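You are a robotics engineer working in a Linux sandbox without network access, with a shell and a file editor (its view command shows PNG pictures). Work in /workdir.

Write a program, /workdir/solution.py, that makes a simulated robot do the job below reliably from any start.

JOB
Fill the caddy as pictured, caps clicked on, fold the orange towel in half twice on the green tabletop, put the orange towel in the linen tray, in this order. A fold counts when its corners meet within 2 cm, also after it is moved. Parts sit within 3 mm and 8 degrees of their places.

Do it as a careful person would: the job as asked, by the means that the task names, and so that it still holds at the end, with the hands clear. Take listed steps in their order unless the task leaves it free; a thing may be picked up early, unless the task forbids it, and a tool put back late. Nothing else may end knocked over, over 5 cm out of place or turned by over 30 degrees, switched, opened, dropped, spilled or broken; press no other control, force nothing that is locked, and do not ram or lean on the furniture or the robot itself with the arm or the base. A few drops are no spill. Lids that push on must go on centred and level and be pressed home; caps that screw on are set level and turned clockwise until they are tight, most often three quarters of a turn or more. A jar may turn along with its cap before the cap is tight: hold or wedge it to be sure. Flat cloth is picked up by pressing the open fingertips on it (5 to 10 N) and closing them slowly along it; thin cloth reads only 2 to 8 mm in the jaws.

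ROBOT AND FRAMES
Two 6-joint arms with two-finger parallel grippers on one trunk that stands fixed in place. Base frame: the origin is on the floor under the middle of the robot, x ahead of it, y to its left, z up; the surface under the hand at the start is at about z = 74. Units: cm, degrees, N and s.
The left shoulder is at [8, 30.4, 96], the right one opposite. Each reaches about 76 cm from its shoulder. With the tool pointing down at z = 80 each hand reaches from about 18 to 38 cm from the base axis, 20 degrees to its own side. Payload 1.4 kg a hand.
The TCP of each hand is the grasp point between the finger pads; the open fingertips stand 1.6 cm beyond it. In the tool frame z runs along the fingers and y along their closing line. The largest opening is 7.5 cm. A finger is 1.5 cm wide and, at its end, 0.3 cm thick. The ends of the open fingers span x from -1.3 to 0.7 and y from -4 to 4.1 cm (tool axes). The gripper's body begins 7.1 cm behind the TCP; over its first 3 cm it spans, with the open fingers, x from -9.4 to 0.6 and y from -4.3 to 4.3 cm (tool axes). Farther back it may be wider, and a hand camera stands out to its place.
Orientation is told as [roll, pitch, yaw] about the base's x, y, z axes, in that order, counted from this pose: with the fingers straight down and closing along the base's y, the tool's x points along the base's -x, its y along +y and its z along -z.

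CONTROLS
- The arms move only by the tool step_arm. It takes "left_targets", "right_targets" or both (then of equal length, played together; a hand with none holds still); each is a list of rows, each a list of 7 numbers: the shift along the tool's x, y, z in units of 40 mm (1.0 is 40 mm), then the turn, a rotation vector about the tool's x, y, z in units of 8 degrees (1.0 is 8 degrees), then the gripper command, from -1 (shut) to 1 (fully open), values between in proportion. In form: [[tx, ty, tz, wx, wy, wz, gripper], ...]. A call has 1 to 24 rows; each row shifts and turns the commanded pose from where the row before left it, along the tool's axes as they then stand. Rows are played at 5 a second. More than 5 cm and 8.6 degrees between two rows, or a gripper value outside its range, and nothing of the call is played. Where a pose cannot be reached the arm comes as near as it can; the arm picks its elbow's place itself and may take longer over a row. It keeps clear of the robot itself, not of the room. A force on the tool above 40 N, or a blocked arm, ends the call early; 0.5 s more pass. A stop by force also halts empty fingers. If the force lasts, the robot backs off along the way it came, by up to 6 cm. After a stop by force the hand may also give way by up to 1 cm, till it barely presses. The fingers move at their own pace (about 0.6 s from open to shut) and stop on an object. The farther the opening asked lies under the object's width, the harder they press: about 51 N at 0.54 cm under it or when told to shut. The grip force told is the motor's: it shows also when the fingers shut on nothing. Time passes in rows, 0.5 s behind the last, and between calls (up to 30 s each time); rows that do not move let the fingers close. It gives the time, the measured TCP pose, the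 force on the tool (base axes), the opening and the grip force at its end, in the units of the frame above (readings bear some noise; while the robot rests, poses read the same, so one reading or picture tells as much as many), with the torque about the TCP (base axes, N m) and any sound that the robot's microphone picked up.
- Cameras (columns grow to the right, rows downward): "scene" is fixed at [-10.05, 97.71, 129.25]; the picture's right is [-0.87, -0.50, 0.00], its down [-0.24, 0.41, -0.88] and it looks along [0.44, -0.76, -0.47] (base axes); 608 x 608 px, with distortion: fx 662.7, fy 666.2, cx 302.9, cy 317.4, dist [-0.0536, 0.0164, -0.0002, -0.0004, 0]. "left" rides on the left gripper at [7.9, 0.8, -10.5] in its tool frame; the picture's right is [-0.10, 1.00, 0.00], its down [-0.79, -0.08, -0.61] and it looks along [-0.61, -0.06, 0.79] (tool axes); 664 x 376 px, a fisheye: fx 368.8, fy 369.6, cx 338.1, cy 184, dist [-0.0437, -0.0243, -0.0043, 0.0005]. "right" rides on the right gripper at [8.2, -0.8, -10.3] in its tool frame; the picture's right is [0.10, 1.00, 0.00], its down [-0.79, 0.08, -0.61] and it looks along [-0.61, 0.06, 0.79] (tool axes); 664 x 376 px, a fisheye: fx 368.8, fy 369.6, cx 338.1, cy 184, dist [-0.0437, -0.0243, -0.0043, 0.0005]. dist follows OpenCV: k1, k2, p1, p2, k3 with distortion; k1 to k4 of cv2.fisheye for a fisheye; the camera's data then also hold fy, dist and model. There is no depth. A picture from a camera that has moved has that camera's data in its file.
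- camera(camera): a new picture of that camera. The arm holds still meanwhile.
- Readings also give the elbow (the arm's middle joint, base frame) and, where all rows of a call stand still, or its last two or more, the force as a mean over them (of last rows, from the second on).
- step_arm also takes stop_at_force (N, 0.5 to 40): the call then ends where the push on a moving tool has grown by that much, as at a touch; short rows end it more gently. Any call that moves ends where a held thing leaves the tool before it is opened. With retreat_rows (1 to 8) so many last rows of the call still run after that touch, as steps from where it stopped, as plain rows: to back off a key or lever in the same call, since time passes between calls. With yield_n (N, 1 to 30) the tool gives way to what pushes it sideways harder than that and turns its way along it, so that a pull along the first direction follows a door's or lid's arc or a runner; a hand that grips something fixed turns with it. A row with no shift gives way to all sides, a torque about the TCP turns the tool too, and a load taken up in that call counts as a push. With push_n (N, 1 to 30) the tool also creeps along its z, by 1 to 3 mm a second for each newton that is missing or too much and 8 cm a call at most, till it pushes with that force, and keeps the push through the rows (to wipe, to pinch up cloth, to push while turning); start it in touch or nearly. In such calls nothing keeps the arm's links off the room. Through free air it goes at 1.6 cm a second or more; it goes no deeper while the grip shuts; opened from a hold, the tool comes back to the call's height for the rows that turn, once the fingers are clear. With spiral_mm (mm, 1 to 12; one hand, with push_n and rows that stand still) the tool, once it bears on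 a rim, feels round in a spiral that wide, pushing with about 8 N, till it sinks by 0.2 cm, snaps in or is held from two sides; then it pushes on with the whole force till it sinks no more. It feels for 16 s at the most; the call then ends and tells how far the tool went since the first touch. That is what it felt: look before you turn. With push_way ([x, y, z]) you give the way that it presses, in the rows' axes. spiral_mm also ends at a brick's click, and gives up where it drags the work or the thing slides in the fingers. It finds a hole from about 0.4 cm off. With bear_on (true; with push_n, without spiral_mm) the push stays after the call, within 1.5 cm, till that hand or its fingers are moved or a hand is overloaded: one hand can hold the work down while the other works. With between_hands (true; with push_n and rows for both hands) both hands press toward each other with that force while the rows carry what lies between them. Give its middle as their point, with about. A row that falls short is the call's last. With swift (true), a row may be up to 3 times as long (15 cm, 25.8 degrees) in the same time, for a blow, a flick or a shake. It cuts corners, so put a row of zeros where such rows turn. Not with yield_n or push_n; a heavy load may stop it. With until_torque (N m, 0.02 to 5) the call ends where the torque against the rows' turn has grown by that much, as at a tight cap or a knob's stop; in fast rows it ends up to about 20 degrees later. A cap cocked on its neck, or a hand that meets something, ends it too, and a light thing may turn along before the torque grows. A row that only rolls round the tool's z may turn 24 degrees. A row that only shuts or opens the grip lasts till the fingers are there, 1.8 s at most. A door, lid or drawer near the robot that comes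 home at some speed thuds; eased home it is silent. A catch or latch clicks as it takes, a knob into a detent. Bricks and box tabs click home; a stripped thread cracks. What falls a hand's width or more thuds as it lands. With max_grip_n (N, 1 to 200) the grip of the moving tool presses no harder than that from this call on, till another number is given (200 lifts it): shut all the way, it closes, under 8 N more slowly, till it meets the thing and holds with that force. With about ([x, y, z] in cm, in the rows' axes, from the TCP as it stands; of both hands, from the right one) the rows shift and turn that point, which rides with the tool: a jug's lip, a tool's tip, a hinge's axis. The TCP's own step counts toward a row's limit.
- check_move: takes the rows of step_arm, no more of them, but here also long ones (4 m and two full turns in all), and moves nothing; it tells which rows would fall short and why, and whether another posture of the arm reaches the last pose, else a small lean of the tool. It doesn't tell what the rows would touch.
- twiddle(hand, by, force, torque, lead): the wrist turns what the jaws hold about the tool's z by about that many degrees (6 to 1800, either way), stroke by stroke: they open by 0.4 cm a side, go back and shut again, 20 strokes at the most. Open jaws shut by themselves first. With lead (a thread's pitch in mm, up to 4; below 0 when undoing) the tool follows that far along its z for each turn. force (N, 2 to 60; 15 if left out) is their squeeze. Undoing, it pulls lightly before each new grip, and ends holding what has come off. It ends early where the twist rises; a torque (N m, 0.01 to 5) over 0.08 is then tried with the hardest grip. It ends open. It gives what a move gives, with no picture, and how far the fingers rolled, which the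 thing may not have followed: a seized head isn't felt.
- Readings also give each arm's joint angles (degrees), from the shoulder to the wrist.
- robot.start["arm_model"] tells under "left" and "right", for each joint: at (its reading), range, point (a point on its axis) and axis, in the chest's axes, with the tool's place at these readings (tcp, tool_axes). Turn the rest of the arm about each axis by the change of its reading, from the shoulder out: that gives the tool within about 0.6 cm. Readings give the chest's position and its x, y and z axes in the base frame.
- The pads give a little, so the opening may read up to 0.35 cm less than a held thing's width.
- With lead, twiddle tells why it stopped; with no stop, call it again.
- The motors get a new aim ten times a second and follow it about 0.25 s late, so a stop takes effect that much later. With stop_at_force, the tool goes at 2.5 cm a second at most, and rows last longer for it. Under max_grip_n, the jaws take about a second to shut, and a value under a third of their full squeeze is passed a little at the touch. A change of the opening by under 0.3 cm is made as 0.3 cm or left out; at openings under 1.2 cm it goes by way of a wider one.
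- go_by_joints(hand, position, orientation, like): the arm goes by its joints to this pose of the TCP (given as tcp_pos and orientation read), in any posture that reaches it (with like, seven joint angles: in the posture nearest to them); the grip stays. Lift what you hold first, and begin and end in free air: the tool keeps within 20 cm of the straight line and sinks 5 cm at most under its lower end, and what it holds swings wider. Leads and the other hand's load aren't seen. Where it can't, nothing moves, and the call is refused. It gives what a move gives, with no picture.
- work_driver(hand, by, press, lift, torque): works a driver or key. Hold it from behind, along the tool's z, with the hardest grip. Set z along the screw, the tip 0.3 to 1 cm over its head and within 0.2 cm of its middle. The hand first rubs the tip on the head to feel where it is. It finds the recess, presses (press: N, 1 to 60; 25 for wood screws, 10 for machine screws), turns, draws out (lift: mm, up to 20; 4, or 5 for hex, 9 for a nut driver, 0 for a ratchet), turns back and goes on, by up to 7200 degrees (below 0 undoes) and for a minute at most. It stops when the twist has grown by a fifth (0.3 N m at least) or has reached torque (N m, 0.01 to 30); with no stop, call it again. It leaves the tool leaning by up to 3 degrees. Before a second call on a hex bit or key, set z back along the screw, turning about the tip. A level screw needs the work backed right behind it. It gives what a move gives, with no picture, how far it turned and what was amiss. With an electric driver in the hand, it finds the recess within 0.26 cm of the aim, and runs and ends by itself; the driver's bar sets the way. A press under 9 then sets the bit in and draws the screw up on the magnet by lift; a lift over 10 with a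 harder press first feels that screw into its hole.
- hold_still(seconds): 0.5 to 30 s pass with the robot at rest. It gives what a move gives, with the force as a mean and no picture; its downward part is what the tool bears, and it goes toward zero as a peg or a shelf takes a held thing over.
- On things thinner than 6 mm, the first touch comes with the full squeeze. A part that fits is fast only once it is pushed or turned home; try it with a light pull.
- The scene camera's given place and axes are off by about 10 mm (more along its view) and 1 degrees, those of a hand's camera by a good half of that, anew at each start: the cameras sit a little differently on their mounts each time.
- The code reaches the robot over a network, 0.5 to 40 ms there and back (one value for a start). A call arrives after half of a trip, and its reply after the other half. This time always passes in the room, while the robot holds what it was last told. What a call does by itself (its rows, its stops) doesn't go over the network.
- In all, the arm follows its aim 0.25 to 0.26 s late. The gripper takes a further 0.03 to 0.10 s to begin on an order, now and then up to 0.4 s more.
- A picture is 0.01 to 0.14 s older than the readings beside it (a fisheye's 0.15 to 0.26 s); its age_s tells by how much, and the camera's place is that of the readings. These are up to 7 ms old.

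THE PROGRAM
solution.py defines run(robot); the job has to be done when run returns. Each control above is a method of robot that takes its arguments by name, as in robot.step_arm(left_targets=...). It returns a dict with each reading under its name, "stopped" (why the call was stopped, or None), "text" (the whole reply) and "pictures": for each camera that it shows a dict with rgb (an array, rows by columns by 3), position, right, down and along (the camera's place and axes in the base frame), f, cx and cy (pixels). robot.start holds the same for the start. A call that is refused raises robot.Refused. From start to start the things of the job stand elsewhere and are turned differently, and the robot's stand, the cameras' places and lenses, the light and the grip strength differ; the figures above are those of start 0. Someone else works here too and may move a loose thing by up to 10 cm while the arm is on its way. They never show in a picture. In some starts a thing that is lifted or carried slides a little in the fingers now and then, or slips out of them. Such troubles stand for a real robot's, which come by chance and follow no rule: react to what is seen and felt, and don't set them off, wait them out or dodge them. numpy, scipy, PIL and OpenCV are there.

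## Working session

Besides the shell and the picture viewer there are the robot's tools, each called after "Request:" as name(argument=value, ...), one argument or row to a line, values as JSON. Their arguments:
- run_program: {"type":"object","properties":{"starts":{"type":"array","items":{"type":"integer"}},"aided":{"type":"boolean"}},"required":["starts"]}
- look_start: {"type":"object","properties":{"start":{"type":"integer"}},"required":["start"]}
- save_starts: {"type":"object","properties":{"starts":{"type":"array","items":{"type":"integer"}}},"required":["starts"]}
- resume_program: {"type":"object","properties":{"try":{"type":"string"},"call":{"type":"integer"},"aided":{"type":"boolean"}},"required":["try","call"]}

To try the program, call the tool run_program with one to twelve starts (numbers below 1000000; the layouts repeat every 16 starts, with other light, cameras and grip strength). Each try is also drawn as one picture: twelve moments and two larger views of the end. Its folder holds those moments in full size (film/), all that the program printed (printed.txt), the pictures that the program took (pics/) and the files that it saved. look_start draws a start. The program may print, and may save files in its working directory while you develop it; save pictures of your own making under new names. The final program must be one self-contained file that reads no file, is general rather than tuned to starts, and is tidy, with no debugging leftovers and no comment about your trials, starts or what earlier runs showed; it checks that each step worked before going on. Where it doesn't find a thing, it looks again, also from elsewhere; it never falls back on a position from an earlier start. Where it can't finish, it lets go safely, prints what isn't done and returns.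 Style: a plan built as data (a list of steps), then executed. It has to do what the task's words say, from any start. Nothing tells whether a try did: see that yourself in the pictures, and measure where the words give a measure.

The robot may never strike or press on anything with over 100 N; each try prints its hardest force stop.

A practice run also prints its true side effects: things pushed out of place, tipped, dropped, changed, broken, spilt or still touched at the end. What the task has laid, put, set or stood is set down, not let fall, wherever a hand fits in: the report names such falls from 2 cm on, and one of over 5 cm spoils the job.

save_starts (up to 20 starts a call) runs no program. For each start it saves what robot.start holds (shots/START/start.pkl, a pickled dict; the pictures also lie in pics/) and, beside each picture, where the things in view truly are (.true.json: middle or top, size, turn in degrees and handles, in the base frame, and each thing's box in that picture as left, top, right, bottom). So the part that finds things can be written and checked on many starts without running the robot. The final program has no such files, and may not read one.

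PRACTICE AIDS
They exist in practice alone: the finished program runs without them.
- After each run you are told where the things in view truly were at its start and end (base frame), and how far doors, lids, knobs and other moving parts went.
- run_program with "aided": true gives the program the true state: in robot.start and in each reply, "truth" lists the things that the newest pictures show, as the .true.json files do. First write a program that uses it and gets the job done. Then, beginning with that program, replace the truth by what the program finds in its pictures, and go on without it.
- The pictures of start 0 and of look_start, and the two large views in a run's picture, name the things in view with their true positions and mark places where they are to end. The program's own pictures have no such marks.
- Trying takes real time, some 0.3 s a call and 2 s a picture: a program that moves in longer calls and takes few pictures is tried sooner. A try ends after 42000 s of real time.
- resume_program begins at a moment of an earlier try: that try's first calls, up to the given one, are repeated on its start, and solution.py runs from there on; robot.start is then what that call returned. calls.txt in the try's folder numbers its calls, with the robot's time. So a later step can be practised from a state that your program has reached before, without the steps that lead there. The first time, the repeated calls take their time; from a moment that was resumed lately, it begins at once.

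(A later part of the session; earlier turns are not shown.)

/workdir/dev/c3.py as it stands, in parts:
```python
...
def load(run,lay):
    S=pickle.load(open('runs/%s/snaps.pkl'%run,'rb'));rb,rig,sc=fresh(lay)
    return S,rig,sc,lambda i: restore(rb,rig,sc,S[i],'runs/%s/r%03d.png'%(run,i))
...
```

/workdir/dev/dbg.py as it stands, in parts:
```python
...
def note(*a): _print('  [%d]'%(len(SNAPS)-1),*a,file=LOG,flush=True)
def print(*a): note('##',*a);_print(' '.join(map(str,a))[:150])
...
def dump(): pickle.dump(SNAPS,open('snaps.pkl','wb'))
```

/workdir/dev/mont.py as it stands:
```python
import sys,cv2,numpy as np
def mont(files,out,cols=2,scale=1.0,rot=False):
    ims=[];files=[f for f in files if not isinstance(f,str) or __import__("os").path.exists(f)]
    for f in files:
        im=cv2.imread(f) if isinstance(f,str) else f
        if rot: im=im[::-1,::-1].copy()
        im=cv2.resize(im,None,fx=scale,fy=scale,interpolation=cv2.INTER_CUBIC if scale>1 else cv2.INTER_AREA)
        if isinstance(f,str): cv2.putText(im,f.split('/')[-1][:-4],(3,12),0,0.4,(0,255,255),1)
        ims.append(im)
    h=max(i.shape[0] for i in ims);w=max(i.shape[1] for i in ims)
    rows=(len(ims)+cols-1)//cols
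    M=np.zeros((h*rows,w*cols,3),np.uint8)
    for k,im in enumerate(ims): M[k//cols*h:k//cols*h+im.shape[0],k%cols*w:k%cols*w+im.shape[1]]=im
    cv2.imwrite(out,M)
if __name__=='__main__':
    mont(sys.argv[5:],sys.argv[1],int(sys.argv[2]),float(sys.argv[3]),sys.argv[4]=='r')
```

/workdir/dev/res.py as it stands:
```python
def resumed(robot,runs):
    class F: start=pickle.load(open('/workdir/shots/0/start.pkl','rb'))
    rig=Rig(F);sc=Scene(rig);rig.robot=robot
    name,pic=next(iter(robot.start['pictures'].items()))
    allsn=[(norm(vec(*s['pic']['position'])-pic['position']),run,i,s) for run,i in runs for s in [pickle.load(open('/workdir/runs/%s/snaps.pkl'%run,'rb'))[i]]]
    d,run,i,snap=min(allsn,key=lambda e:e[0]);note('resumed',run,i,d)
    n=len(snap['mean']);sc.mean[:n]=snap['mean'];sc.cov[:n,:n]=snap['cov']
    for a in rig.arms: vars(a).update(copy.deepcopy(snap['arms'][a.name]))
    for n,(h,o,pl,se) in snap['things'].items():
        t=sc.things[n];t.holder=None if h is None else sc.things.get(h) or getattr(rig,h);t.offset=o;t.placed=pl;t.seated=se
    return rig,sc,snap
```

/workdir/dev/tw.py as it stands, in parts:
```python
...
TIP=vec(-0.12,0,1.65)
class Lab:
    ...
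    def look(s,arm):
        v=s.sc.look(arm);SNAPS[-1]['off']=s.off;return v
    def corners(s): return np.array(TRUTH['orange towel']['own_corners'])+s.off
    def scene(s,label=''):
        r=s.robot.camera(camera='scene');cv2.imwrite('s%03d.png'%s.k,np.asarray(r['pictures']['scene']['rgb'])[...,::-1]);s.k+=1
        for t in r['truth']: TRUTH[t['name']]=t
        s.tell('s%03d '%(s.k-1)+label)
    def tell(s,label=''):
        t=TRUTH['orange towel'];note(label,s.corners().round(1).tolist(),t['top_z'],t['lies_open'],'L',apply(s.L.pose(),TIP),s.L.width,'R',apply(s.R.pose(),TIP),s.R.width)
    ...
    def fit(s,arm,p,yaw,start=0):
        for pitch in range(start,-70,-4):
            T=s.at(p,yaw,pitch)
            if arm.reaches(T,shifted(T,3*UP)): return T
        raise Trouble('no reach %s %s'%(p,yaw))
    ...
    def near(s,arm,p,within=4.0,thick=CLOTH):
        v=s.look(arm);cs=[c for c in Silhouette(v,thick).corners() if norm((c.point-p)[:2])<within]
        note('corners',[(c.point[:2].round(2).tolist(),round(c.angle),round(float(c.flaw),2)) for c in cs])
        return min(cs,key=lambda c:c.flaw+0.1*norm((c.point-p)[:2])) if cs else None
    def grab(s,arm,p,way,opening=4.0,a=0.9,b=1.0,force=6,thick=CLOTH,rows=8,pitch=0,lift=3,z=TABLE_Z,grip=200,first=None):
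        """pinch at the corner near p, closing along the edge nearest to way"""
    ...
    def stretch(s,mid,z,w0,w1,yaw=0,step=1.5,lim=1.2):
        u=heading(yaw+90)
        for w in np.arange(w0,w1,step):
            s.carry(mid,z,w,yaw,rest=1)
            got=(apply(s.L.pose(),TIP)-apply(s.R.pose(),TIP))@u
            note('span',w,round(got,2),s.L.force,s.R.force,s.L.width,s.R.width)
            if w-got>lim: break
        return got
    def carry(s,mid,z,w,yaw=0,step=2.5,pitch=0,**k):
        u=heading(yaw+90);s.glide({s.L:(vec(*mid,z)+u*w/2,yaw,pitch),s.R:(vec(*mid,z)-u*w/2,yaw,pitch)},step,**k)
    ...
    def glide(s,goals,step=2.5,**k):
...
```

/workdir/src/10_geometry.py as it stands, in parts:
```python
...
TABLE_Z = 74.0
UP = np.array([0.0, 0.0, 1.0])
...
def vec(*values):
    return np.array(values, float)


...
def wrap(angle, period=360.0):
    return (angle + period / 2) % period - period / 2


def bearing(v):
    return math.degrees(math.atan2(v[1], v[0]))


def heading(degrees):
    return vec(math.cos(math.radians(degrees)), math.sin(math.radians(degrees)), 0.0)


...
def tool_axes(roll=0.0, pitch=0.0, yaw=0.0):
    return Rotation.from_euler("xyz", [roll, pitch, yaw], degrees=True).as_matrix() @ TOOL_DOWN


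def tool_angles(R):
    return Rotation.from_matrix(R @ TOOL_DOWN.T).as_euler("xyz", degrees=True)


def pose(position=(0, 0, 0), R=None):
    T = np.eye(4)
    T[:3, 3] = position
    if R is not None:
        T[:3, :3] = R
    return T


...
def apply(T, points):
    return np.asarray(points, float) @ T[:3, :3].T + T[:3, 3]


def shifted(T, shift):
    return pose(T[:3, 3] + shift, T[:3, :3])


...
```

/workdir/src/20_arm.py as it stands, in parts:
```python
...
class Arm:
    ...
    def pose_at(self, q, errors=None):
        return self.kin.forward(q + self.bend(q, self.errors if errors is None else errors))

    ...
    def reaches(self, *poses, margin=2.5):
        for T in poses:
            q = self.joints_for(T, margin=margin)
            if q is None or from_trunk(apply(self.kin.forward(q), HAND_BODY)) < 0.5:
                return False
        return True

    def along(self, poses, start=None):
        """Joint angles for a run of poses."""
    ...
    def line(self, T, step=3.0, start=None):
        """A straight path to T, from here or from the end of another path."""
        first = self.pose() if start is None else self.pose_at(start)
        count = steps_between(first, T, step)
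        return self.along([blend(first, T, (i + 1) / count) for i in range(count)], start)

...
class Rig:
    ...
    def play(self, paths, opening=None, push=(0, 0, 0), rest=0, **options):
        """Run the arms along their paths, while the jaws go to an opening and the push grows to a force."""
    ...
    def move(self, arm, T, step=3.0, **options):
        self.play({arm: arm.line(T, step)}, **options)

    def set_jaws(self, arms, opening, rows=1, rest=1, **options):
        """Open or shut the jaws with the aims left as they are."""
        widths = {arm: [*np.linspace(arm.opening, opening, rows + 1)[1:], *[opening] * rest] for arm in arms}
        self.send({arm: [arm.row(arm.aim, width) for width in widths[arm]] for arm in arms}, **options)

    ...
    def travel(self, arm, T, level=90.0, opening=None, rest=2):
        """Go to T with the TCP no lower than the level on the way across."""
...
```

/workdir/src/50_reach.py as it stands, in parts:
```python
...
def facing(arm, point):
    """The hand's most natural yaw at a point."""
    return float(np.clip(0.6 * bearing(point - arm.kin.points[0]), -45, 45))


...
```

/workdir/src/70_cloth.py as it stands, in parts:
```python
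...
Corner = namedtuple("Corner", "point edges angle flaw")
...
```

```bash
cd /workdir && cat src/60_parts.py
```

```text
# ---------------------------------------------------------------- filling the caddy

SURVEY = [(36, 28, 96, 0, 0), (22, 46, 98, 0, 0), (23, 14, 98, 0, 0), (30, 40, 98, 0, 80), (30, 22, 98, 0, -70),
          (40, 50, 96, -10, 0), (42, 8, 96, -10, 0), (28, 22, 98, 0, 95), (24, 54, 98, 5, 35), (26, 4, 96, 0, -30)]
PARK = {"left": (30, 44, 99, -10, 0), "right": (28, -33, 100, -10, 0)}
PECKS = [0, -0.1, 0.1, 0, -0.22, 0.22, 0]

# The toe's way in: how far it is drawn past its place, how far it dips under the rim, and the share of the lean.
TOE_FIRST = [(-0.38, 0.1, 1), (-0.33, 0.4, 1), (-0.1, 0.45, 1), (0.13, 0.48, 1), (0.33, 0.5, 1),
             (0.33, 0.55, 0.75), (0.28, 0.62, 0.5), (0.22, 0.7, 0.25), (0.15, 0.82, 0)]

# A seat: what goes in, onto what and where, how it is taken, how far below the rim it ends, the point of its
# bottom that goes in first, the lean (degrees about x and y) that makes that point the lowest, the way it is
# then drawn against the wall, and whether it clicks.
Seat = namedtuple("Seat", "thing base at grip depth toe lean draw clicks", defaults=((0, 0, 0),) * 3 + (False,))


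def station(x, y, z, pitch, yaw):
    return pose((x, y, z), tool_axes(0, pitch, yaw))


def clicked(sounds):
    return "snap" in sounds or "click" in sounds


class Filler:
    """Takes the loose parts with the left hand and seats them."""

    def __init__(self, rig, scene):
        self.rig, self.scene, self.arm = rig, scene, rig.left
        self.seat = self.thing = self.base = self.hold = self.home = None

    def look(self, wanted=None):
        view = self.scene.look(self.arm)
        for thing in self.scene.held_by(self.arm):
            if not self.is_holding():
                raise Trouble(f"the {thing.name} has left the fingers")
            self.scene.measure_held(view, thing)
        return self.scene.update(view, wanted)

    def is_holding(self):
        return self.arm.width > max(0.07, self.hold.width - 0.6) and self.arm.width < self.hold.width + 0.35

    def survey(self, wanted=None, least=3):
        """Look over the table from one place after another, and closely at each hint, until the things are found."""
        scene, arm = self.scene, self.arm
        places = [station(*place) for place in SURVEY if arm.reaches(station(*place))]
        for count in range(24):
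            missing = [thing for thing in wanted or scene.things.values() if not thing.found and thing is not scene.tray]
            if count >= least and not missing:
                return
            if count == max(least, 1):
                scene.glance()
            hinted = [thing.holder or thing for thing in missing if (thing.holder or thing).hints]
            if count >= least and hinted and count % 3 < 2:
                spot = hinted[0].hints.pop(0)
                hinted[0].hints = [other for other in hinted[0].hints if norm((other - spot)[:2]) > 3]
                try:
                    place = vantage(scene, arm, vec(*spot[:2], TABLE_Z + hinted[0].height / 2), CRUISE + 2, -15)
                except Trouble:
                    continue
            elif places:
                place = places.pop(0)
            else:
                continue
            self.rig.travel(arm, place, 93.0, WIDEST)
            self.look()

    def fill(self, seat):
        """Seat a part, starting over when it was moved, has slipped or does not go in."""
        self.seat, self.thing, self.base = seat, self.scene.things[seat.thing], self.scene.things[seat.base]
        if self.base is not self.scene.caddy and not self.base.seated:
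            raise Trouble(f"the {self.base.name} is not in its place")
        tried, staged = [], False
        for _ in range(8):
            self.survey([self.thing, self.base], 0)
            if not (self.thing.found and self.base.found):
                raise Trouble(f"the {self.thing.name} is not to be found")
            try:
                rim = seat.depth * UP
                ways_in = [pose(rim + 3 * UP), self.leant(rim + UP, 1), self.leant(rim - 0.5 * UP, 1)]
                hold = choose_hold(self.scene, self.arm, self.thing, seat.grip, self.base,
                                   self.base.pose() @ pose(seat.at), ways_in, tried)
                if hold is None or (hold.cost > 3.0 and not staged):
                    staged = True
                    self.stage(tried)
                    continue
                self.take(hold, tried)
                self.bring()
                self.insert()
                fast = seat.clicks and self.press()
                self.release(self.base, pose(seat.at))
                self.check(fast)
                return
            except Trouble as trouble:
                print(f"{self.thing.name}: {trouble}")
                self.recover()
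        raise Trouble(f"the {self.thing.name} would not go into its place")

    def stage(self, tried):
        """Move a thing that no one grip can take to its seat to where it is easier to get at."""
        scene, thing = self.scene, self.thing
        for spot, yaw in zip(free_spots(scene, thing)[::3], (0, 30, -30, 60, -60, 0)):
            place = on_table(*spot[:2], yaw)
            hold = choose_hold(scene, self.arm, thing, self.seat.grip, scene.caddy, place, [pose(4 * UP)], tried)
            if hold is not None:
                self.take(hold, tried)
                place = place @ pose(R=self.upright())
                self.home = None, None, place
                self.set_down()
                tried.clear()
                return
        raise Trouble("the hand has no room to take it")

    def take(self, hold, tried):
        """Close in on the thing, looking at each stage, grip it and lift it."""
        rig, scene, arm, thing, grip = self.rig, self.scene, self.arm, self.thing, self.seat.grip
        self.hold = hold
        planned = thing.pose()
        tried.append((planned @ hold.pick)[:3, :3])
        _, pitch, yaw = tool_angles(tried[-1])
        rig.travel(arm, vantage(scene, arm, apply(planned, (0, 0, thing.height / 2)), CRUISE, pitch, yaw), CRUISE, WIDEST)
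        for stage, rise in enumerate((thing.height - grip.height + 2.2, 0.0, 0.0)):
            if not self.spots(thing) and (stage == 0 or not thing.found):
                raise Trouble("it does not show where it was")
            drift = difference(thing.pose(), planned)
            if norm(drift[:3]) > 1.2 or norm(drift[3:]) > 0.2:
                tried.clear()
                raise Trouble("it has been moved")
            target = shifted(thing.pose() @ hold.pick, rise * UP)
            if stage == 0:
                rig.travel(arm, target, CRUISE, hold.opening)
            elif stage == 1:
                rig.move(arm, target, 1.0, rest=2)
            else:
                rig.trim(arm, target, within=0.12)
        rig.set_jaws([arm], 0.0, rest=5, max_grip_n=grip.force)
        note("took", arm.width, vec(*hold.gaps, hold.cost), tool_angles(arm.pose()[:3, :3]), tool_angles((self.base.pose() @ hold.place)[:3, :3]), apply(inverse(arm.pose()), thing.pose()[:3, 3]) - inverse(hold.pick)[:3, 3])
        if not self.is_holding():
            raise Trouble("the fingers missed it")
        self.home = thing.holder, thing.offset, thing.pose()
        offset = inverse(arm.pose()) @ thing.pose()
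        if thing.period:
            across = max((sign * axis for axis in offset[:3, :2].T for sign in (1, -1)), key=lambda axis: axis[1])
            offset = nudged(offset, np.r_[0, 0, 0, cross(across, vec(0, 1, 0))])
        offset[1, 3] -= apply(offset, (0, 0, grip.height))[1]
        thing.put_on(arm, offset)
        rig.move(arm, shifted(arm.pose(), 3 * UP), 1.0, rest=2)
        self.look()

    def spots(self, thing):
        """Look, and tell whether the thing showed."""
        if thing.holder is None or thing.holder.name == "coin holder":
            return (thing.holder or thing) in self.look(thing.holder or thing)
        view = self.scene.look(self.arm)
        unmasked = copy.copy(view)
        unmasked.labels = view.labels.copy()
        self.scene.update(view)
        unmasked.pose = view.pose
        return self.scene.measure_seated(unmasked, thing)

    def carrying_level(self):
        return max(CRUISE, CRUISE - 2.5 + self.arm.pose()[2, 3] - self.thing.pose()[2, 3])

    def leant(self, shift, leaning):
        """The thing's pose in its seat's frame, for a shift of its toe and a share of its lean."""
        return pose(vec(*self.seat.toe) + shift, rot(np.radians(self.seat.lean) * leaning)) @ pose(-vec(*self.seat.toe))

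    def upright(self):
        """How the thing will be turned in its seat."""
        R = (self.hold.place @ inverse(self.hold.pick))[:3, :3]
        return R if self.thing.name == "coin" else turn_z(bearing(R[:, 0]))

    def hand_for(self, shift, leaning=0.0):
        seated = self.base.pose() @ pose(self.seat.at) @ self.leant(shift, leaning) @ pose(R=self.upright())
        return seated @ inverse(self.thing.offset)

    def foot(self):
        """Where the thing is, from its seat."""
        return apply(inverse(self.base.pose()), self.thing.pose()[:3, 3]) - self.seat.at

    def lower(self, shift, leaning=0.0, step=0.4, rest=0):
        self.rig.creep(self.arm, self.hand_for(shift, leaning), self.thing.offset[:3, 3], step, rest=rest)

    def bring(self):
        self.rig.travel(self.arm, self.hand_for((0, 0, self.seat.depth + 3.0)), self.carrying_level())
        note("bring", [t.name for t in self.look(self.scene.caddy) if t.seated or t is self.scene.caddy])

    def insert(self):
        """Lower the thing into its seat. It goes in toe first, is drawn against the wall and stood up.

        Where it meets the rim, lift it, look again and try a little aside. A touch from below turns the wrist
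        forward, so what is not drawn in is offered a little short.
        """
        arm, rim, way = self.arm, self.seat.depth * UP, vec(*self.seat.draw)
        probe, short = max(-0.1, self.seat.depth - 1.5) * UP, 0.0 if way.any() else -0.2
        for peck in PECKS:
            aside = vec(short, peck, 0)
            start = aside - 0.38 * way + rim
            self.lower(start + UP, 1, 0.7, rest=2)
            self.look()
            self.lower(start + 0.35 * UP, 1)
            if way.any():
                poses = [self.hand_for(aside + slide * way + rim - dip * UP, lean) for slide, dip, lean in TOE_FIRST]
                self.rig.play({arm: arm.along(poses + [self.hand_for(aside + 0.08 * way + probe)])}, rest=2)
            else:
                self.rig.trim(arm, self.hand_for(start + 0.15 * UP), self.thing.offset[:3, 3], 0.16)
                self.lower(aside + probe, step=0.3, rest=2)
            self.look()
            x, y, z = self.foot()
            note("peck", aside, "seen", self.foot(), round(tilt_of(self.thing.pose()), 1), arm.force)
            sunk = self.seat.depth - z
            if sunk > 0.9 or (sunk > 0.45 and math.hypot(x, y) < 0.5 and tilt_of(self.thing.pose()) < 4):
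                if probe[2] > 0:
                    self.lower(vec(x, y, -0.1))
                return
            short = float(np.clip(short - 0.15 * np.sign(x) * (abs(x) > 0.45), -0.5, 0.2))
            self.lower(aside + rim + 1.8 * UP, step=0.8)
        raise Trouble("it does not go in")

    def press(self):
        """Press straight down, harder and harder. Returns whether it clicked."""
        rig, arm = self.rig, self.arm
        rig.heard, rest = "", arm.here
        rig.set_jaws([arm], 0.0, max_grip_n=45)
        try:
            for push in (8, 14, 20, 25, 30, 34):
                rig.play({arm: [rest] * 2}, push=-push * UP, rest=2)
                note("press", push, self.foot(), arm.force, rig.heard)
                if clicked(rig.heard):
                    break
            rig.play({arm: [rest] * 3})
        except Stopped as stop:
            print(f"{self.thing.name}: {stop}")
        return clicked(rig.heard)

    def release(self, holder, offset):
        self.thing.put_on(holder, offset)
        self.rig.set_jaws([self.arm], min(WIDEST, self.arm.width + 0.7), rest=3)
        self.rig.rise(self.arm, max(CRUISE, self.arm.pose()[2, 3] + 5))

    def check(self, fast):
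        """See that the thing sits in its place. One that lies on the rim stays known as it lies there."""
        thing = self.thing
        middle = apply(thing.pose(), (0, 0, thing.height / 2))
        for pitch, yaw in ((-15, 0), (-10, -45), (-10, 45)):
            self.rig.travel(self.arm, vantage(self.scene, self.arm, middle, CRUISE, pitch, yaw), CRUISE, WIDEST)
            if self.spots(thing):
                x, y, z = self.foot()
                note("check", self.foot(), round(tilt_of(thing.pose()), 1), thing.offset[:3, 0], fast)
                astray = math.hypot(x, y) > 0.35 + 0.3 * self.seat.depth or z > 0.2 + 0.23 * self.seat.depth
                if not fast and (astray or tilt_of(thing.pose()) > 6):
                    raise Trouble("it sits askew")
                break
        else:
            note("check failed")
        if self.seat.clicks and not fast:
            raise Trouble("it has not clicked")
        thing.put_on(self.base, pose(self.seat.at), seated=True)

    def set_down(self):
        """Put what the hand holds where it is at home."""
        rig, arm, thing = self.rig, self.arm, self.thing
        holder, offset, place = self.home
        try:
            rig.travel(arm, shifted(place @ inverse(thing.offset), 4 * UP), self.carrying_level())
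            self.scene.measure_held(self.scene.look(arm), thing)
            rig.move(arm, shifted(place @ inverse(thing.offset), -0.15 * UP), 0.5, rest=1)
        except Trouble as trouble:
            print(f"{thing.name}: {trouble}")
        if holder is None:
            self.scene.forget(thing, (*thing.pose()[:2, 3], bearing(thing.pose()[:3, 0])), 0.4, 4.0)
        self.release(holder, offset)

    def recover(self):
        """Leave the hand empty and high. What it still holds is set down where it came from."""
        rig, arm, thing = self.rig, self.arm, self.thing
        if thing.holder is arm and self.is_holding():
            self.set_down()
            return
        if thing.holder is arm:
            thing.hints = [vec(*thing.pose()[:2, 3], 0)]
            thing.lose()
        rig.set_jaws([arm], max(arm.width, self.hold.opening) if self.hold else WIDEST)
        rig.rise(arm, CRUISE)


BOTTLE_GRIP = Grip(6.6, PAD, {None: 3.8}, 20, 1.2, -10)
CAP_GRIP = Grip(1.3, PAD, {None: 2.7}, 25, 1.0, -10)
SEATS = [*(Seat(f"{name} bottle", "caddy", (*at, FLOOR), BOTTLE_GRIP, 2.57, (-1.89, 0, 0), (0, -9, 0), (-1, 0, 0))
           for name, at in RINGS.items()),
         *(Seat(f"{name} cap", f"{name} bottle", (0, 0, COLLAR), CAP_GRIP, 1.16, (-0.95, 0, 0), (0, -9, 0), (1, 0, 0), True)
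           for name in RINGS),
         Seat("soap", "caddy", (*SOAP_DISH, FLOOR), Grip(2.3, PAD, {0: 5.0, 90: 3.4}, 15, 1.0, -28), 0.87,
              (-1.7, 2.5, 0), (-8, -12.5, 0), (-1, 0.7, 0)),
         Seat("brush", "caddy", (*BRUSH_DISH, FLOOR), Grip(2.3, PAD, {0: 6.4, 90: 2.4}, 15, 1.0, -28), 0.87,
              (-1.2, 3.2, 0), (-6.3, -17, 0), (-1, 0.7, 0)),
         Seat("mug", "caddy", (*MUG_RING, FLOOR), Grip(5.6, PAD, {None: 4.85}, 12, 1.2, -20), 1.57,
              (-2.15, 0, 0), (0, -7, 0), (-1, 0, 0)),
         Seat("coin", "caddy", (*SLOT, FLOOR + 1.3), Grip(0.0, PAD + (0, 0, 1.05), {0: 0.2}, 15, 1.0, -15), 1.22)]
```

View /workdir/start0/pics/000_scene.png

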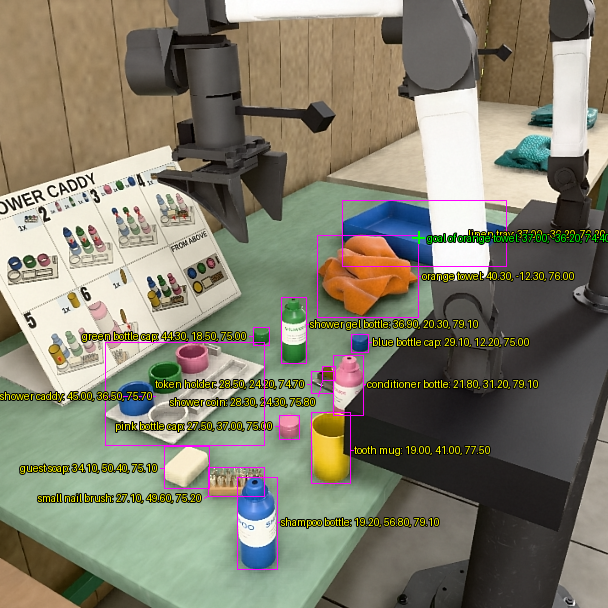

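```bash
cd /workdir && ls runs | tail -20; cat runs/027_start19/log.txt | cut -c1-330; tail -30 runs/027_start19/calls.txt | cut -c1-150; cat dev/mm.py dev/build.sh; python3 - <<'E'
import pickle,numpy as np
np.set_printoptions(suppress=True,precision=1,linewidth=200)
L=pickle.load(open('dev/LAY.pkl','rb'))
print(type(L))
for k in (L if isinstance(L,list) else L.items()): print(k)
E
```

```text
016_start19
016_start25
016_start28
016_start32
017_start19
018_start19
018_start25
018_start28
018_start32
019_start32
020_start28
021_start19
022_start19
023_start19
024_start19
025_start19
026_start19
027_start19
028_start19
029_start19
  [-1] resumed 018_start19 106 0.03316624790355597
  [0] ['caddy', 'blue bottle', 'green bottle'] [0. 0. 0.]
  [1] ['caddy', 'coin holder'] [0. 0. 0.]
  [2] ['tray'] [ 36.94 -48.65  -1.87]
  [2] s000  [[46.4, -14.7, 74.2], [61.0, -21.8, 74.3], [57.5, -30.0, 74.9], [38.1, -12.6, 74.3]] 80.2 0.25 L [30.31 44.05 97.33] 7.5 R [ 27.84 -29.86  98.59] 7.5
  [4] pinch [ 55.65 -27.61  74.  ] [  0.    -4.   -26.89] [ 55.47 -27.62  74.8 ] [ 55.51 -27.65  74.31] [-0.5 -0.3 10.5] [ 56.02 -26.88  74.61] [-6.2  0.1 10.6] w 1.06
  [5] pinched [[46.4, -14.7, 74.2], [60.1, -23.2, 74.3], [58.6, -27.9, 77.4], [38.1, -12.6, 74.3]] 81.3 0.23 L [30.31 44.06 97.33] 7.5 R [ 55.65 -27.4   77.12] 1.01
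  [7] pinch [ 39.3  -12.52  74.  ] [  0.   -16.   -29.56] [ 38.98 -12.38  74.87] [ 39.12 -12.45  74.68] [-3.3  1.  11.1] [ 39.91 -12.56  74.73] [-5.9  6.8 11.7] w 0.76
  [8] pinched [[46.5, -14.8, 74.3], [56.2, -33.1, 77.7], [55.2, -32.7, 83.9], [36.4, -10.7, 78.3]] 88.0 0.24 L [ 39.37 -12.19  76.46] 0.74 R [ 52.18 -32.11  83.86] 1.01
  [8] span 30 29.91 [-4.9  1.5 -2.8] [-2.1  0.4  0.2] 0.72 0.99
  [8] span 32 31.87 [ 6.1 -3.8  3.1] [ 0.7  0.9 -2.1] 0.72 0.99
  [8] span 34 34.04 [ 5.3 -3.8  3.8] [ 1.4 -0.3 -0.8] 0.72 0.99
  [8] span 36 35.71 [ 3.5 -3.5  2.3] [-3.7  0.6 -3.6] 0.72 0.99
  [8] span 38 37.21 [-5.   0.8 -3.1] [6.4 2.5 2.7] 0.72 0.99
  [8] span 40 38.19 [ 6.  -6.7  2.8] [0.5 3.  1.8] 0.72 0.99
  [8] s001 (55, 103) [[56.0, 1.7, 81.1], [61.7, -30.5, 98.3], [57.9, -29.9, 103.6], [50.9, 6.7, 103.5]] 105.7 0.19 L [ 54.82   6.87 102.36] 0.72 R [ 54.72 -30.28 102.65] 0.99
  [8] s002 (55, 100) [[57.3, 1.7, 78.8], [61.5, -30.8, 95.1], [58.0, -30.1, 100.5], [51.0, 6.0, 101.6]] 102.7 0.2 L [ 54.95   6.25 100.41] 0.72 R [ 54.81 -30.5   99.66] 0.99
  [8] s003 (44, 93) [[47.2, 1.6, 74.3], [48.5, -30.7, 86.6], [47.0, -30.1, 92.8], [41.1, 5.7, 95.8]] 97.1 0.17 L [44.18  6.35 93.18] 0.7 R [ 43.79 -30.36  92.98] 0.99
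  [8] s004 (32, 82) [[47.4, 1.1, 74.4], [37.1, -31.0, 75.7], [35.5, -30.4, 81.9], [29.5, 5.3, 85.1]] 86.1 0.32 L [32.38  5.94 82.32] 0.7 R [ 32.42 -30.44  82.23] 0.99
  [8] s005 (28, 77) [[47.3, 0.3, 74.4], [34.7, -30.2, 74.3], [31.1, -30.4, 76.5], [25.3, 5.7, 79.8]] 81.2 0.4 L [28.06  6.29 76.99] 0.7 R [ 27.98 -30.41  76.83] 0.99
  [9] s006  [[47.3, 0.5, 74.4], [34.4, -24.8, 74.5], [27.1, -31.3, 74.3], [25.4, 5.8, 79.7]] 79.9 0.45 L [28.17  6.41 76.97] 0.7 R [ 26.01 -23.79  96.2 ] 5.97
  [9] ASTRAY ['right hand out of reach, approached as far as the arm can: row 8 (row 8: the arm would meet the other arm; short by 3.0 cm and 0.0 degrees)'] [array([ 4.09, 11.2 , -8.35, -4.87,  0.44,  3.88])]
  [9] ## TROUBLE the arm did not follow
341 495.1 s camera
342 497.1 s step_arm
343 498.2 s step_arm
344 498.2 s camera
345 507.0 s step_arm
346 508.5 s step_arm
347 508.5 s camera
348 512.0 s step_arm
349 513.0 s step_arm
350 513.9 s step_arm
351 514.9 s step_arm
352 515.8 s step_arm
353 516.8 s step_arm
354 517.7 s step_arm
355 519.7 s step_arm
356 519.7 s camera
357 521.0 s step_arm
358 521.0 s camera
359 522.9 s step_arm
360 522.9 s camera
361 525.1 s step_arm
362 525.1 s camera
363 526.4 s step_arm
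364 526.4 s camera
365 527.6 s step_arm
366 529.3 s step_arm
367 531.2 s step_arm
368 531.2 s camera
369 531.3 s camera
370 533.4 s step_arm
"""mm.py RUNNO COLS SCALE r4 s2 ... : montage of hand (upright) and cropped scene pictures"""
import sys,glob;sys.path.insert(0,'/workdir/dev')
from mont import mont
import cv2
R=glob.glob('/workdir/runs/%s*/'%sys.argv[1])[0];ims=[]
for k in sys.argv[4:]:
    im=cv2.imread(R+'%s%03d.%s'%(k[0],int(k[1:]),'jpg' if k[0]=='o' else 'png'))
    if im is None: continue
    im=im[::-1,::-1].copy() if k[0]=='r' else im if k[0]=='o' else cv2.resize(im[130:400,70:547],(664,376))
    cv2.putText(im,k,(3,16),0,0.6,(0,255,255),1);ims.append(im)
mont(ims,'/workdir/v/m.png',int(sys.argv[2]),float(sys.argv[3]))
#!/bin/bash
# dev/build.sh [dev files...] : src + extras -> solution.py
cd /workdir
python3 - "$@" <<'P'
import sys,glob
fs=sorted(glob.glob('src/*.py'))+sys.argv[1:]
open('solution.py','w').write('\n\n\n'.join(open(f).read().strip('\n') for f in fs)+'\n')
compile(open('solution.py').read(),'solution.py','exec')
P
<class 'list'>
{'tray': [37.0, -36.2, -8.0], 'holder': [28.5, 24.2], 'caddy': [45.0, 36.5], 'front': 13.0, 'towel': [40.3, -12.3]}
{'tray': [41.0, -38.6, -18.0], 'holder': [32.8, 27.5], 'caddy': [50.0, 36.5], 'front': 18.0, 'towel': [41.3, -12.2]}
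{'tray': [50.5, -45.3, 6.0], 'holder': [45.6, 11.7], 'caddy': [50.0, 26.5], 'front': 18.0, 'towel': [43.0, -15.5]}
{'tray': [37.2, -47.9, -2.0], 'holder': [31.4, 18.2], 'caddy': [50.0, 26.5], 'front': 18.0, 'towel': [49.4, -18.9]}
{'tray': [50.6, -46.2, 19.0], 'holder': [50.8, 10.3], 'caddy': [55.0, 31.5], 'front': 23.0, 'towel': [44.5, -6.0]}
{'tray': [39.9, -37.8, -2.0], 'holder': [42.6, 28.8], 'caddy': [55.0, 41.5], 'front': 23.0, 'towel': [50.1, -6.4]}
{'tray': [41.6, -56.8, 13.0], 'holder': [27.4, 6.6], 'caddy': [np.float64(50.0), np.float64(21.5)], 'front': np.float64(18.0), 'towel': [48.7, -17.5]}
{'tray': [47.6, -45.5, 1.0], 'holder': [50.6, 5.9], 'caddy': [60.0, 26.5], 'front': 28.0, 'towel': [54.8, -13.9]}
{'tray': [49.3, -39.5, -6.0], 'holder': [43.2, 13.1], 'caddy': [55.0, 31.5], 'front': 23.0, 'towel': [51.4, -10.7]}
{'tray': [53.8, -43.5, 13.0], 'holder': [41.6, 9.8], 'caddy': [60.0, 31.5], 'front': 28.0, 'towel': [52.8, -15.2]}
{'tray': [56.4, -45.9, 9.0], 'holder': [34.5, 15.4], 'caddy': [60.0, 36.5], 'front': 28.0, 'towel': [48.4, -9.9]}
{'tray': [51.8, -49.9, -11.0], 'holder': [52.6, 10.1], 'caddy': [60.0, 31.5], 'front': 28.0, 'towel': [47.4, -17.4]}
{'tray': [46.3, -58.1, 19.0], 'holder': [46.9, 1.5], 'caddy': [50.0, 21.5], 'front': 18.0, 'towel': [40.5, -23.9]}
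{'tray': [43.4, -33.0, -2.0], 'holder': [38.5, 24.6], 'caddy': [55.0, 36.5], 'front': 23.0, 'towel': [49.5, -11.0]}
{'tray': [42.3, -44.5, 24.0], 'holder': [27.7, 15.1], 'caddy': [45.0, 36.5], 'front': 13.0, 'towel': [45.5, -6.3]}
{'tray': [50.1, -52.0, -10.0], 'holder': [37.5, 20.4], 'caddy': [50.0, 31.5], 'front': 18.0, 'towel': [44.2, -14.5]}
```

```bash
cd /workdir && cat > dev/e18.py <<'E'
def run(robot):
    b=Lab(robot,[('027_start19',9)]);rig,sc,L,R=b.rig,b.sc,b.L,b.R
    try:
        b.glide({L:((27,8,77),55,0)})
        rig.move(R,b.fit(R,(38,-18,90),60));b.scene()
        C=b.corners();c=b.near(R,C[0],5)
        if c is None: c=Corner(C[0],np.array([heading(170),heading(260)]),90,0)
        for w in (5.5,7.4):
            b.grab(R,C[0],heading(170),w,0.8,1.3,first=c)
            if R.width>0.1: break
        b.glide({L:((32,10,90),0,0),R:((44,-4,90),30,0)})
        b.carry((42,-10),100,16,rest=1);b.scene()
        w=b.stretch((42,-10),100,16,30,step=1.5)-1.0
        b.carry((40,-10),121,w,rest=4);b.scene('hang');b.look(L);b.look(R)
        for x,z in ((54,117),(46,112),(38,95),(30,78),(28,75.5)):
            b.carry((x,-10),z,w,rest=1);b.scene(str((x,z)))
        b.look(L);b.look(R)
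        rig.set_jaws([L,R],6.0,rows=4,rest=3);b.scene('open');b.look(L);b.look(R)
        b.carry((26,-10),92,w+8,rest=2,pitch=12);b.scene('up');b.look(L);b.look(R)
    except Trouble as e: print('TROUBLE',e)
    finally: dump()
E
dev/build.sh dev/dbg.py dev/res.py dev/tw.py dev/e18.py; python3 -c "import mujoco" ; nproc; free -g; which gcc g++ cc; python3 -c "import numba"
```

```text
2
               total        used        free      shared  buff/cache   available
Mem:               3           0           3           0           0           3
Swap:              0           0           0which: no gcc in (/usr/local/sbin:/usr/local/bin:/usr/sbin:/usr/bin:/sbin:/bin)
which: no g++ in (/usr/local/sbin:/usr/local/bin:/usr/sbin:/usr/bin:/sbin:/bin)
which: no cc in (/usr/local/sbin:/usr/local/bin:/usr/sbin:/usr/bin:/sbin:/bin)
Traceback (most recent call last):
  File "<string>", line 1, in <module>
    import numba
ModuleNotFoundError: No module named 'numba'
```

Request:
resume_program(
  try="027_start19",
  call=368,
  aided=true,
)

```text
start 19: the program ran to its end; ended at 537 s after 5 calls; force stops 0; side effects: kit towel is still touched; picture: runs/030_start19/film.png
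truly, at the start (base frame, cm): shampoo bottle middle [37.7, 28.3, 79.1], turned 106.0 degrees; shower gel bottle middle [30.6, 25.3, 79.1], turned -142.0 degrees; conditioner bottle middle [23.1, 5.9, 79.1], turned -79.0 degrees; tooth mug middle [50.5, 47.9, 77.5], turned 121.0 degrees; guest soap middle [30.7, 37.0, 75.1], turned -88.0 degrees; small nail brush middle [21.4, 41.3, 75.2], turned -54.0 degrees; shower coin middle [31.2, 18.2, 75.8], turned -92.0 degrees; blue bottle cap middle [21.6, 31.5, 75.0], turned -120.0 degrees; green bottle cap middle [22.4, 26.7, 75.0], turned 0.0 degrees; pink bottle cap middle [32.9, 11.2, 75.0], turned -81.0 degrees; orange towel middle [49.4, -18.9, 76.1], its own corners [[45.7, -14.4, 74.2], [60.3, -21.5, 74.3], [56.8, -29.7, 74.9], [37.4, -12.3, 74.3]], 25% lying open; green tabletop top [52.0, -11.0, 74.0], turned 90.0 degrees; kit basket top [37.2, -47.9, 74.4], turned -92.0 degrees; token holder middle [31.4, 18.2, 74.7], turned -92.0 degrees; shower caddy middle [50.0, 26.5, 75.7], turned -90.0 degrees; linen tray middle [37.2, -47.9, 76.2], turned -92.0 degrees
truly, at the end (base frame, cm): shampoo bottle middle [53.3, 33.8, 79.9], turned 109.0 degrees; shower gel bottle middle [53.3, 27.6, 79.9], turned -134.0 degrees; conditioner bottle middle [53.4, 21.3, 79.9], turned -46.0 degrees; tooth mug middle [47.0, 34.3, 78.3], turned 111.0 degrees; guest soap middle [46.8, 28.2, 75.9], turned -90.0 degrees; small nail brush middle [46.8, 21.6, 76.1], turned -90.0 degrees; shower coin middle [53.3, 16.9, 76.1], turned -90.0 degrees; blue bottle cap middle [53.3, 33.8, 84.9], turned 110.0 degrees; green bottle cap middle [53.3, 27.6, 84.9], turned 106.0 degrees; pink bottle cap middle [53.4, 21.3, 84.9], turned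 -70.0 degrees; orange towel middle [28.4, -9.4, 75.4], its own corners [[46.1, 5.8, 74.3], [33.3, -26.4, 74.6], [23.9, -30.8, 74.3], [25.0, 5.6, 80.0]], 47% lying open; green tabletop top [52.0, -11.0, 74.0], turned 90.0 degrees; token holder middle [31.3, 18.3, 74.7], turned -92.0 degrees; shower caddy middle [50.1, 26.6, 75.7], turned -90.0 degrees; leaflet middle [69.6, 19.9, 87.3], turned -85.0 degrees
TROUBLE the arm did not follow
```

```bash
cd /workdir && cat runs/030*/log.txt | cut -c1-330; python3 dev/mm.py 030 2 1 s0 r0
```

```text
  [-1] resumed 027_start19 9 0.028284271247461298
  [-1] s000  [[46.8, 5.5, 74.3], [34.0, -26.7, 74.6], [24.6, -31.1, 74.3], [25.7, 5.3, 80.0]] 80.2 0.47 L [26.59  8.24 77.08] 0.7 R [ 38.06 -18.36  89.78] 5.97
  [0] corners [([46.27, 5.29], 90, 0.33)]
  [0] apart 1.4577010630931755 -inf [ 0.   -4.   81.75]
  [0] ASTRAY ['right hand out of reach, approached as far as the arm can: row 6 (row 6: the arm would meet the other arm; short by 3.6 cm and 3.0 degrees)'] [array([  5.26,  21.21, -19.75,   0.76,  -0.93,  -0.82])]
  [0] ## TROUBLE the arm did not follow
```

View /workdir/v/m.png

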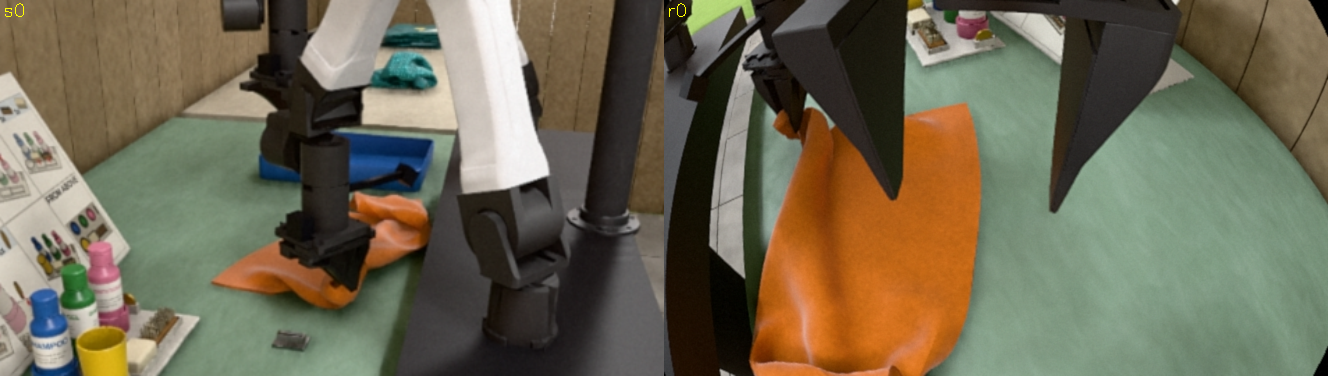

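```bash
cd /workdir && cat >> dev/tw.py <<'E'
def _sweep(s,arm,inner,out,opening,roll=0.0,force=6,follow=1.0,rows=8,lift=3,z=TABLE_Z,pitch=0,yaw0=None,pics=True):
    """inner finger at 'inner' on the cloth, the other one 'opening' away along out"""
    rig=s.rig;inner=vec(*inner[:2],z);yaw0=facing(arm,inner) if yaw0 is None else yaw0
    yaw=yaw0+wrap(bearing(out)-90-yaw0,180);sg=np.sign(heading(yaw+90)@out)
    for p in range(pitch,-70,-4):
        R=tool_axes(-sg*roll,p,yaw)
        def at(w,shift=0): return pose(inner+out*shift-R@(TIP-vec(0,sg*w/2,0))+UP*math.sin(math.radians(roll))*w,R)
        if arm.reaches(at(opening),at(0),shifted(at(opening),3*UP)): break
    T=at(opening);note('sweep',tool_angles(R),apply(T,TIP+(0,opening/2,0)),apply(T,TIP-(0,opening/2,0)))
    rig.travel(arm,shifted(T,2.5*UP),84,opening)
    if pics: s.look(arm)
    rig.move(arm,T,0.7);g=arm.goal
    rig.play({arm:[g]*2},push=-force*UP,rest=1)
    if pics: s.look(arm)
    ws=np.linspace(opening,0,rows+1)[1:]
    for half in (ws[:rows//2],ws[rows//2:]):
        for k in range(3):
            try:
                rig.play({arm:arm.along([at(w,(1-follow)*(opening-w)/2) for w in half],g)},opening=half[-1],push=-force*UP,rest=2);break
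            except Stopped as e: note('stopped',e,arm.width);arm.adrift=False;arm.opening=arm.width;half=half[half<arm.width] if (half<arm.width).any() else half[-1:]
        g=arm.goal;note('w',arm.width,arm.force,apply(arm.pose(),TIP))
        if pics: s.look(arm)
    rig.play({arm:[g]+arm.line(shifted(arm.pose_at(g),lift*UP),1.0,g)},rest=1);s.look(arm);s.tell('swept')
Lab.sweep=_sweep
E
cat > dev/e18.py <<'E'
def run(robot):
    b=Lab(robot,[('027_start19',9)]);rig,sc,L,R=b.rig,b.sc,b.L,b.R
    try:
        b.glide({L:((27,8,77),55,0)})
        rig.move(R,b.fit(R,(38,-18,90),60));b.scene()
        C=b.corners();c=b.near(R,C[0],5);note(c)
        e=c.edges[int(np.argmin(c.edges[:,1]))];f=c.edges[int(np.argmax(c.edges[:,1]))]
        b.sweep(R,c.point+3.8*e+1.5*f,-e,5.0,roll=5,pitch=0)
        if R.width<0.1: b.grab(R,C[0],heading(260),6,0.8,1.3,first=b.near(R,C[0],5) or c)
        b.scene()
        b.glide({L:((32,10,90),0,0),R:((44,-4,90),30,0)})
        b.carry((42,-10),100,16,rest=1);b.scene()
        w=b.stretch((42,-10),100,16,30,step=1.5)-1.0
        b.carry((40,-10),121,w,rest=4);b.scene('hang');b.look(L);b.look(R)
        for x,z in ((54,117),(46,112),(38,95),(30,78),(28,75.5)):
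            b.carry((x,-10),z,w,rest=1);b.scene(str((x,z)))
        b.look(L);b.look(R)
        rig.set_jaws([L,R],6.0,rows=4,rest=3);b.scene('open');b.look(L);b.look(R)
        b.carry((26,-10),92,w+8,rest=2,pitch=12);b.scene('up');b.look(L);b.look(R)
    except Trouble as e: print('TROUBLE',e)
    finally: dump()
E
dev/build.sh dev/dbg.py dev/res.py dev/tw.py dev/e18.py
```

```text
(no output)
```

Request:
resume_program(
  try="027_start19",
  call=368,
  aided=true,
)

```text
start 19: the program ran to its end; ended at 539 s after 5 calls; force stops 0; side effects: kit towel is still touched; picture: runs/031_start19/film.png
truly, at the start (base frame, cm): shampoo bottle middle [37.7, 28.3, 79.1], turned 106.0 degrees; shower gel bottle middle [30.6, 25.3, 79.1], turned -142.0 degrees; conditioner bottle middle [23.1, 5.9, 79.1], turned -79.0 degrees; tooth mug middle [50.5, 47.9, 77.5], turned 121.0 degrees; guest soap middle [30.7, 37.0, 75.1], turned -88.0 degrees; small nail brush middle [21.4, 41.3, 75.2], turned -54.0 degrees; shower coin middle [31.2, 18.2, 75.8], turned -92.0 degrees; blue bottle cap middle [21.6, 31.5, 75.0], turned -120.0 degrees; green bottle cap middle [22.4, 26.7, 75.0], turned 0.0 degrees; pink bottle cap middle [32.9, 11.2, 75.0], turned -81.0 degrees; orange towel middle [49.4, -18.9, 76.1], its own corners [[45.7, -14.4, 74.2], [60.3, -21.5, 74.3], [56.8, -29.7, 74.9], [37.4, -12.3, 74.3]], 25% lying open; green tabletop top [52.0, -11.0, 74.0], turned 90.0 degrees; kit basket top [37.2, -47.9, 74.4], turned -92.0 degrees; token holder middle [31.4, 18.2, 74.7], turned -92.0 degrees; shower caddy middle [50.0, 26.5, 75.7], turned -90.0 degrees; linen tray middle [37.2, -47.9, 76.2], turned -92.0 degrees
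truly, at the end (base frame, cm): shampoo bottle middle [53.3, 33.8, 79.9], turned 109.0 degrees; shower gel bottle middle [53.3, 27.6, 79.9], turned -134.0 degrees; conditioner bottle middle [53.4, 21.3, 79.9], turned -46.0 degrees; tooth mug middle [47.0, 34.3, 78.3], turned 111.0 degrees; guest soap middle [46.8, 28.2, 75.9], turned -90.0 degrees; small nail brush middle [46.8, 21.6, 76.1], turned -90.0 degrees; shower coin middle [53.3, 16.9, 76.1], turned -90.0 degrees; blue bottle cap middle [53.3, 33.8, 84.9], turned 110.0 degrees; green bottle cap middle [53.3, 27.6, 84.9], turned 106.0 degrees; pink bottle cap middle [53.4, 21.3, 84.9], turned -70.0 degrees; orange towel middle [28.4, -9.3, 75.4], its own corners [[46.1, 5.8, 74.3], [33.3, -26.4, 74.6], [23.8, -30.7, 74.3], [25.1, 5.7, 80.0]], 47% lying open; green tabletop top [52.0, -11.0, 74.0], turned 90.0 degrees; token holder middle [31.3, 18.3, 74.7], turned -92.0 degrees; shower caddy middle [50.1, 26.6, 75.7], turned -90.0 degrees; leaflet middle [69.6, 19.9, 87.3], turned -85.0 degrees
TROUBLE the arm did not follow
```

```bash
cd /workdir; cat runs/031*/log.txt | cut -c1-260
```

```text
  [-1] resumed 027_start19 9 0.028284271247461298
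  [-1] s000  [[46.8, 5.4, 74.3], [34.0, -26.7, 74.6], [24.6, -31.1, 74.3], [25.7, 5.3, 80.0]] 80.2 0.47 L [26.62  8.2  77.12] 0.7 R [ 38.1  -18.31  89.84] 5.97
  [0] corners [([46.36, 5.17], 90, 0.37)]
  [0] Corner(point=array([46.36,  5.17, 74.  ]), edges=array([[-0.99,  0.16, -0.  ],
       [-0.17, -0.99, -0.  ]]), angle=89.51438303530921, flaw=np.float64(0.368758814042701))
  [0] sweep [ -5.   -12.    -9.84] [45.17  6.57 74.01] [44.23  1.67 74.44]
  [0] ASTRAY ['right hand out of reach, approached as far as the arm can: row 12 (row 12: the arm would meet the other arm; short by 2.1 cm and 6.0 degrees)'] [array([  1.96,  14.17, -11.7 ,   0.86,   1.49,   9.09])]
  [0] ## TROUBLE the arm did not follow
```

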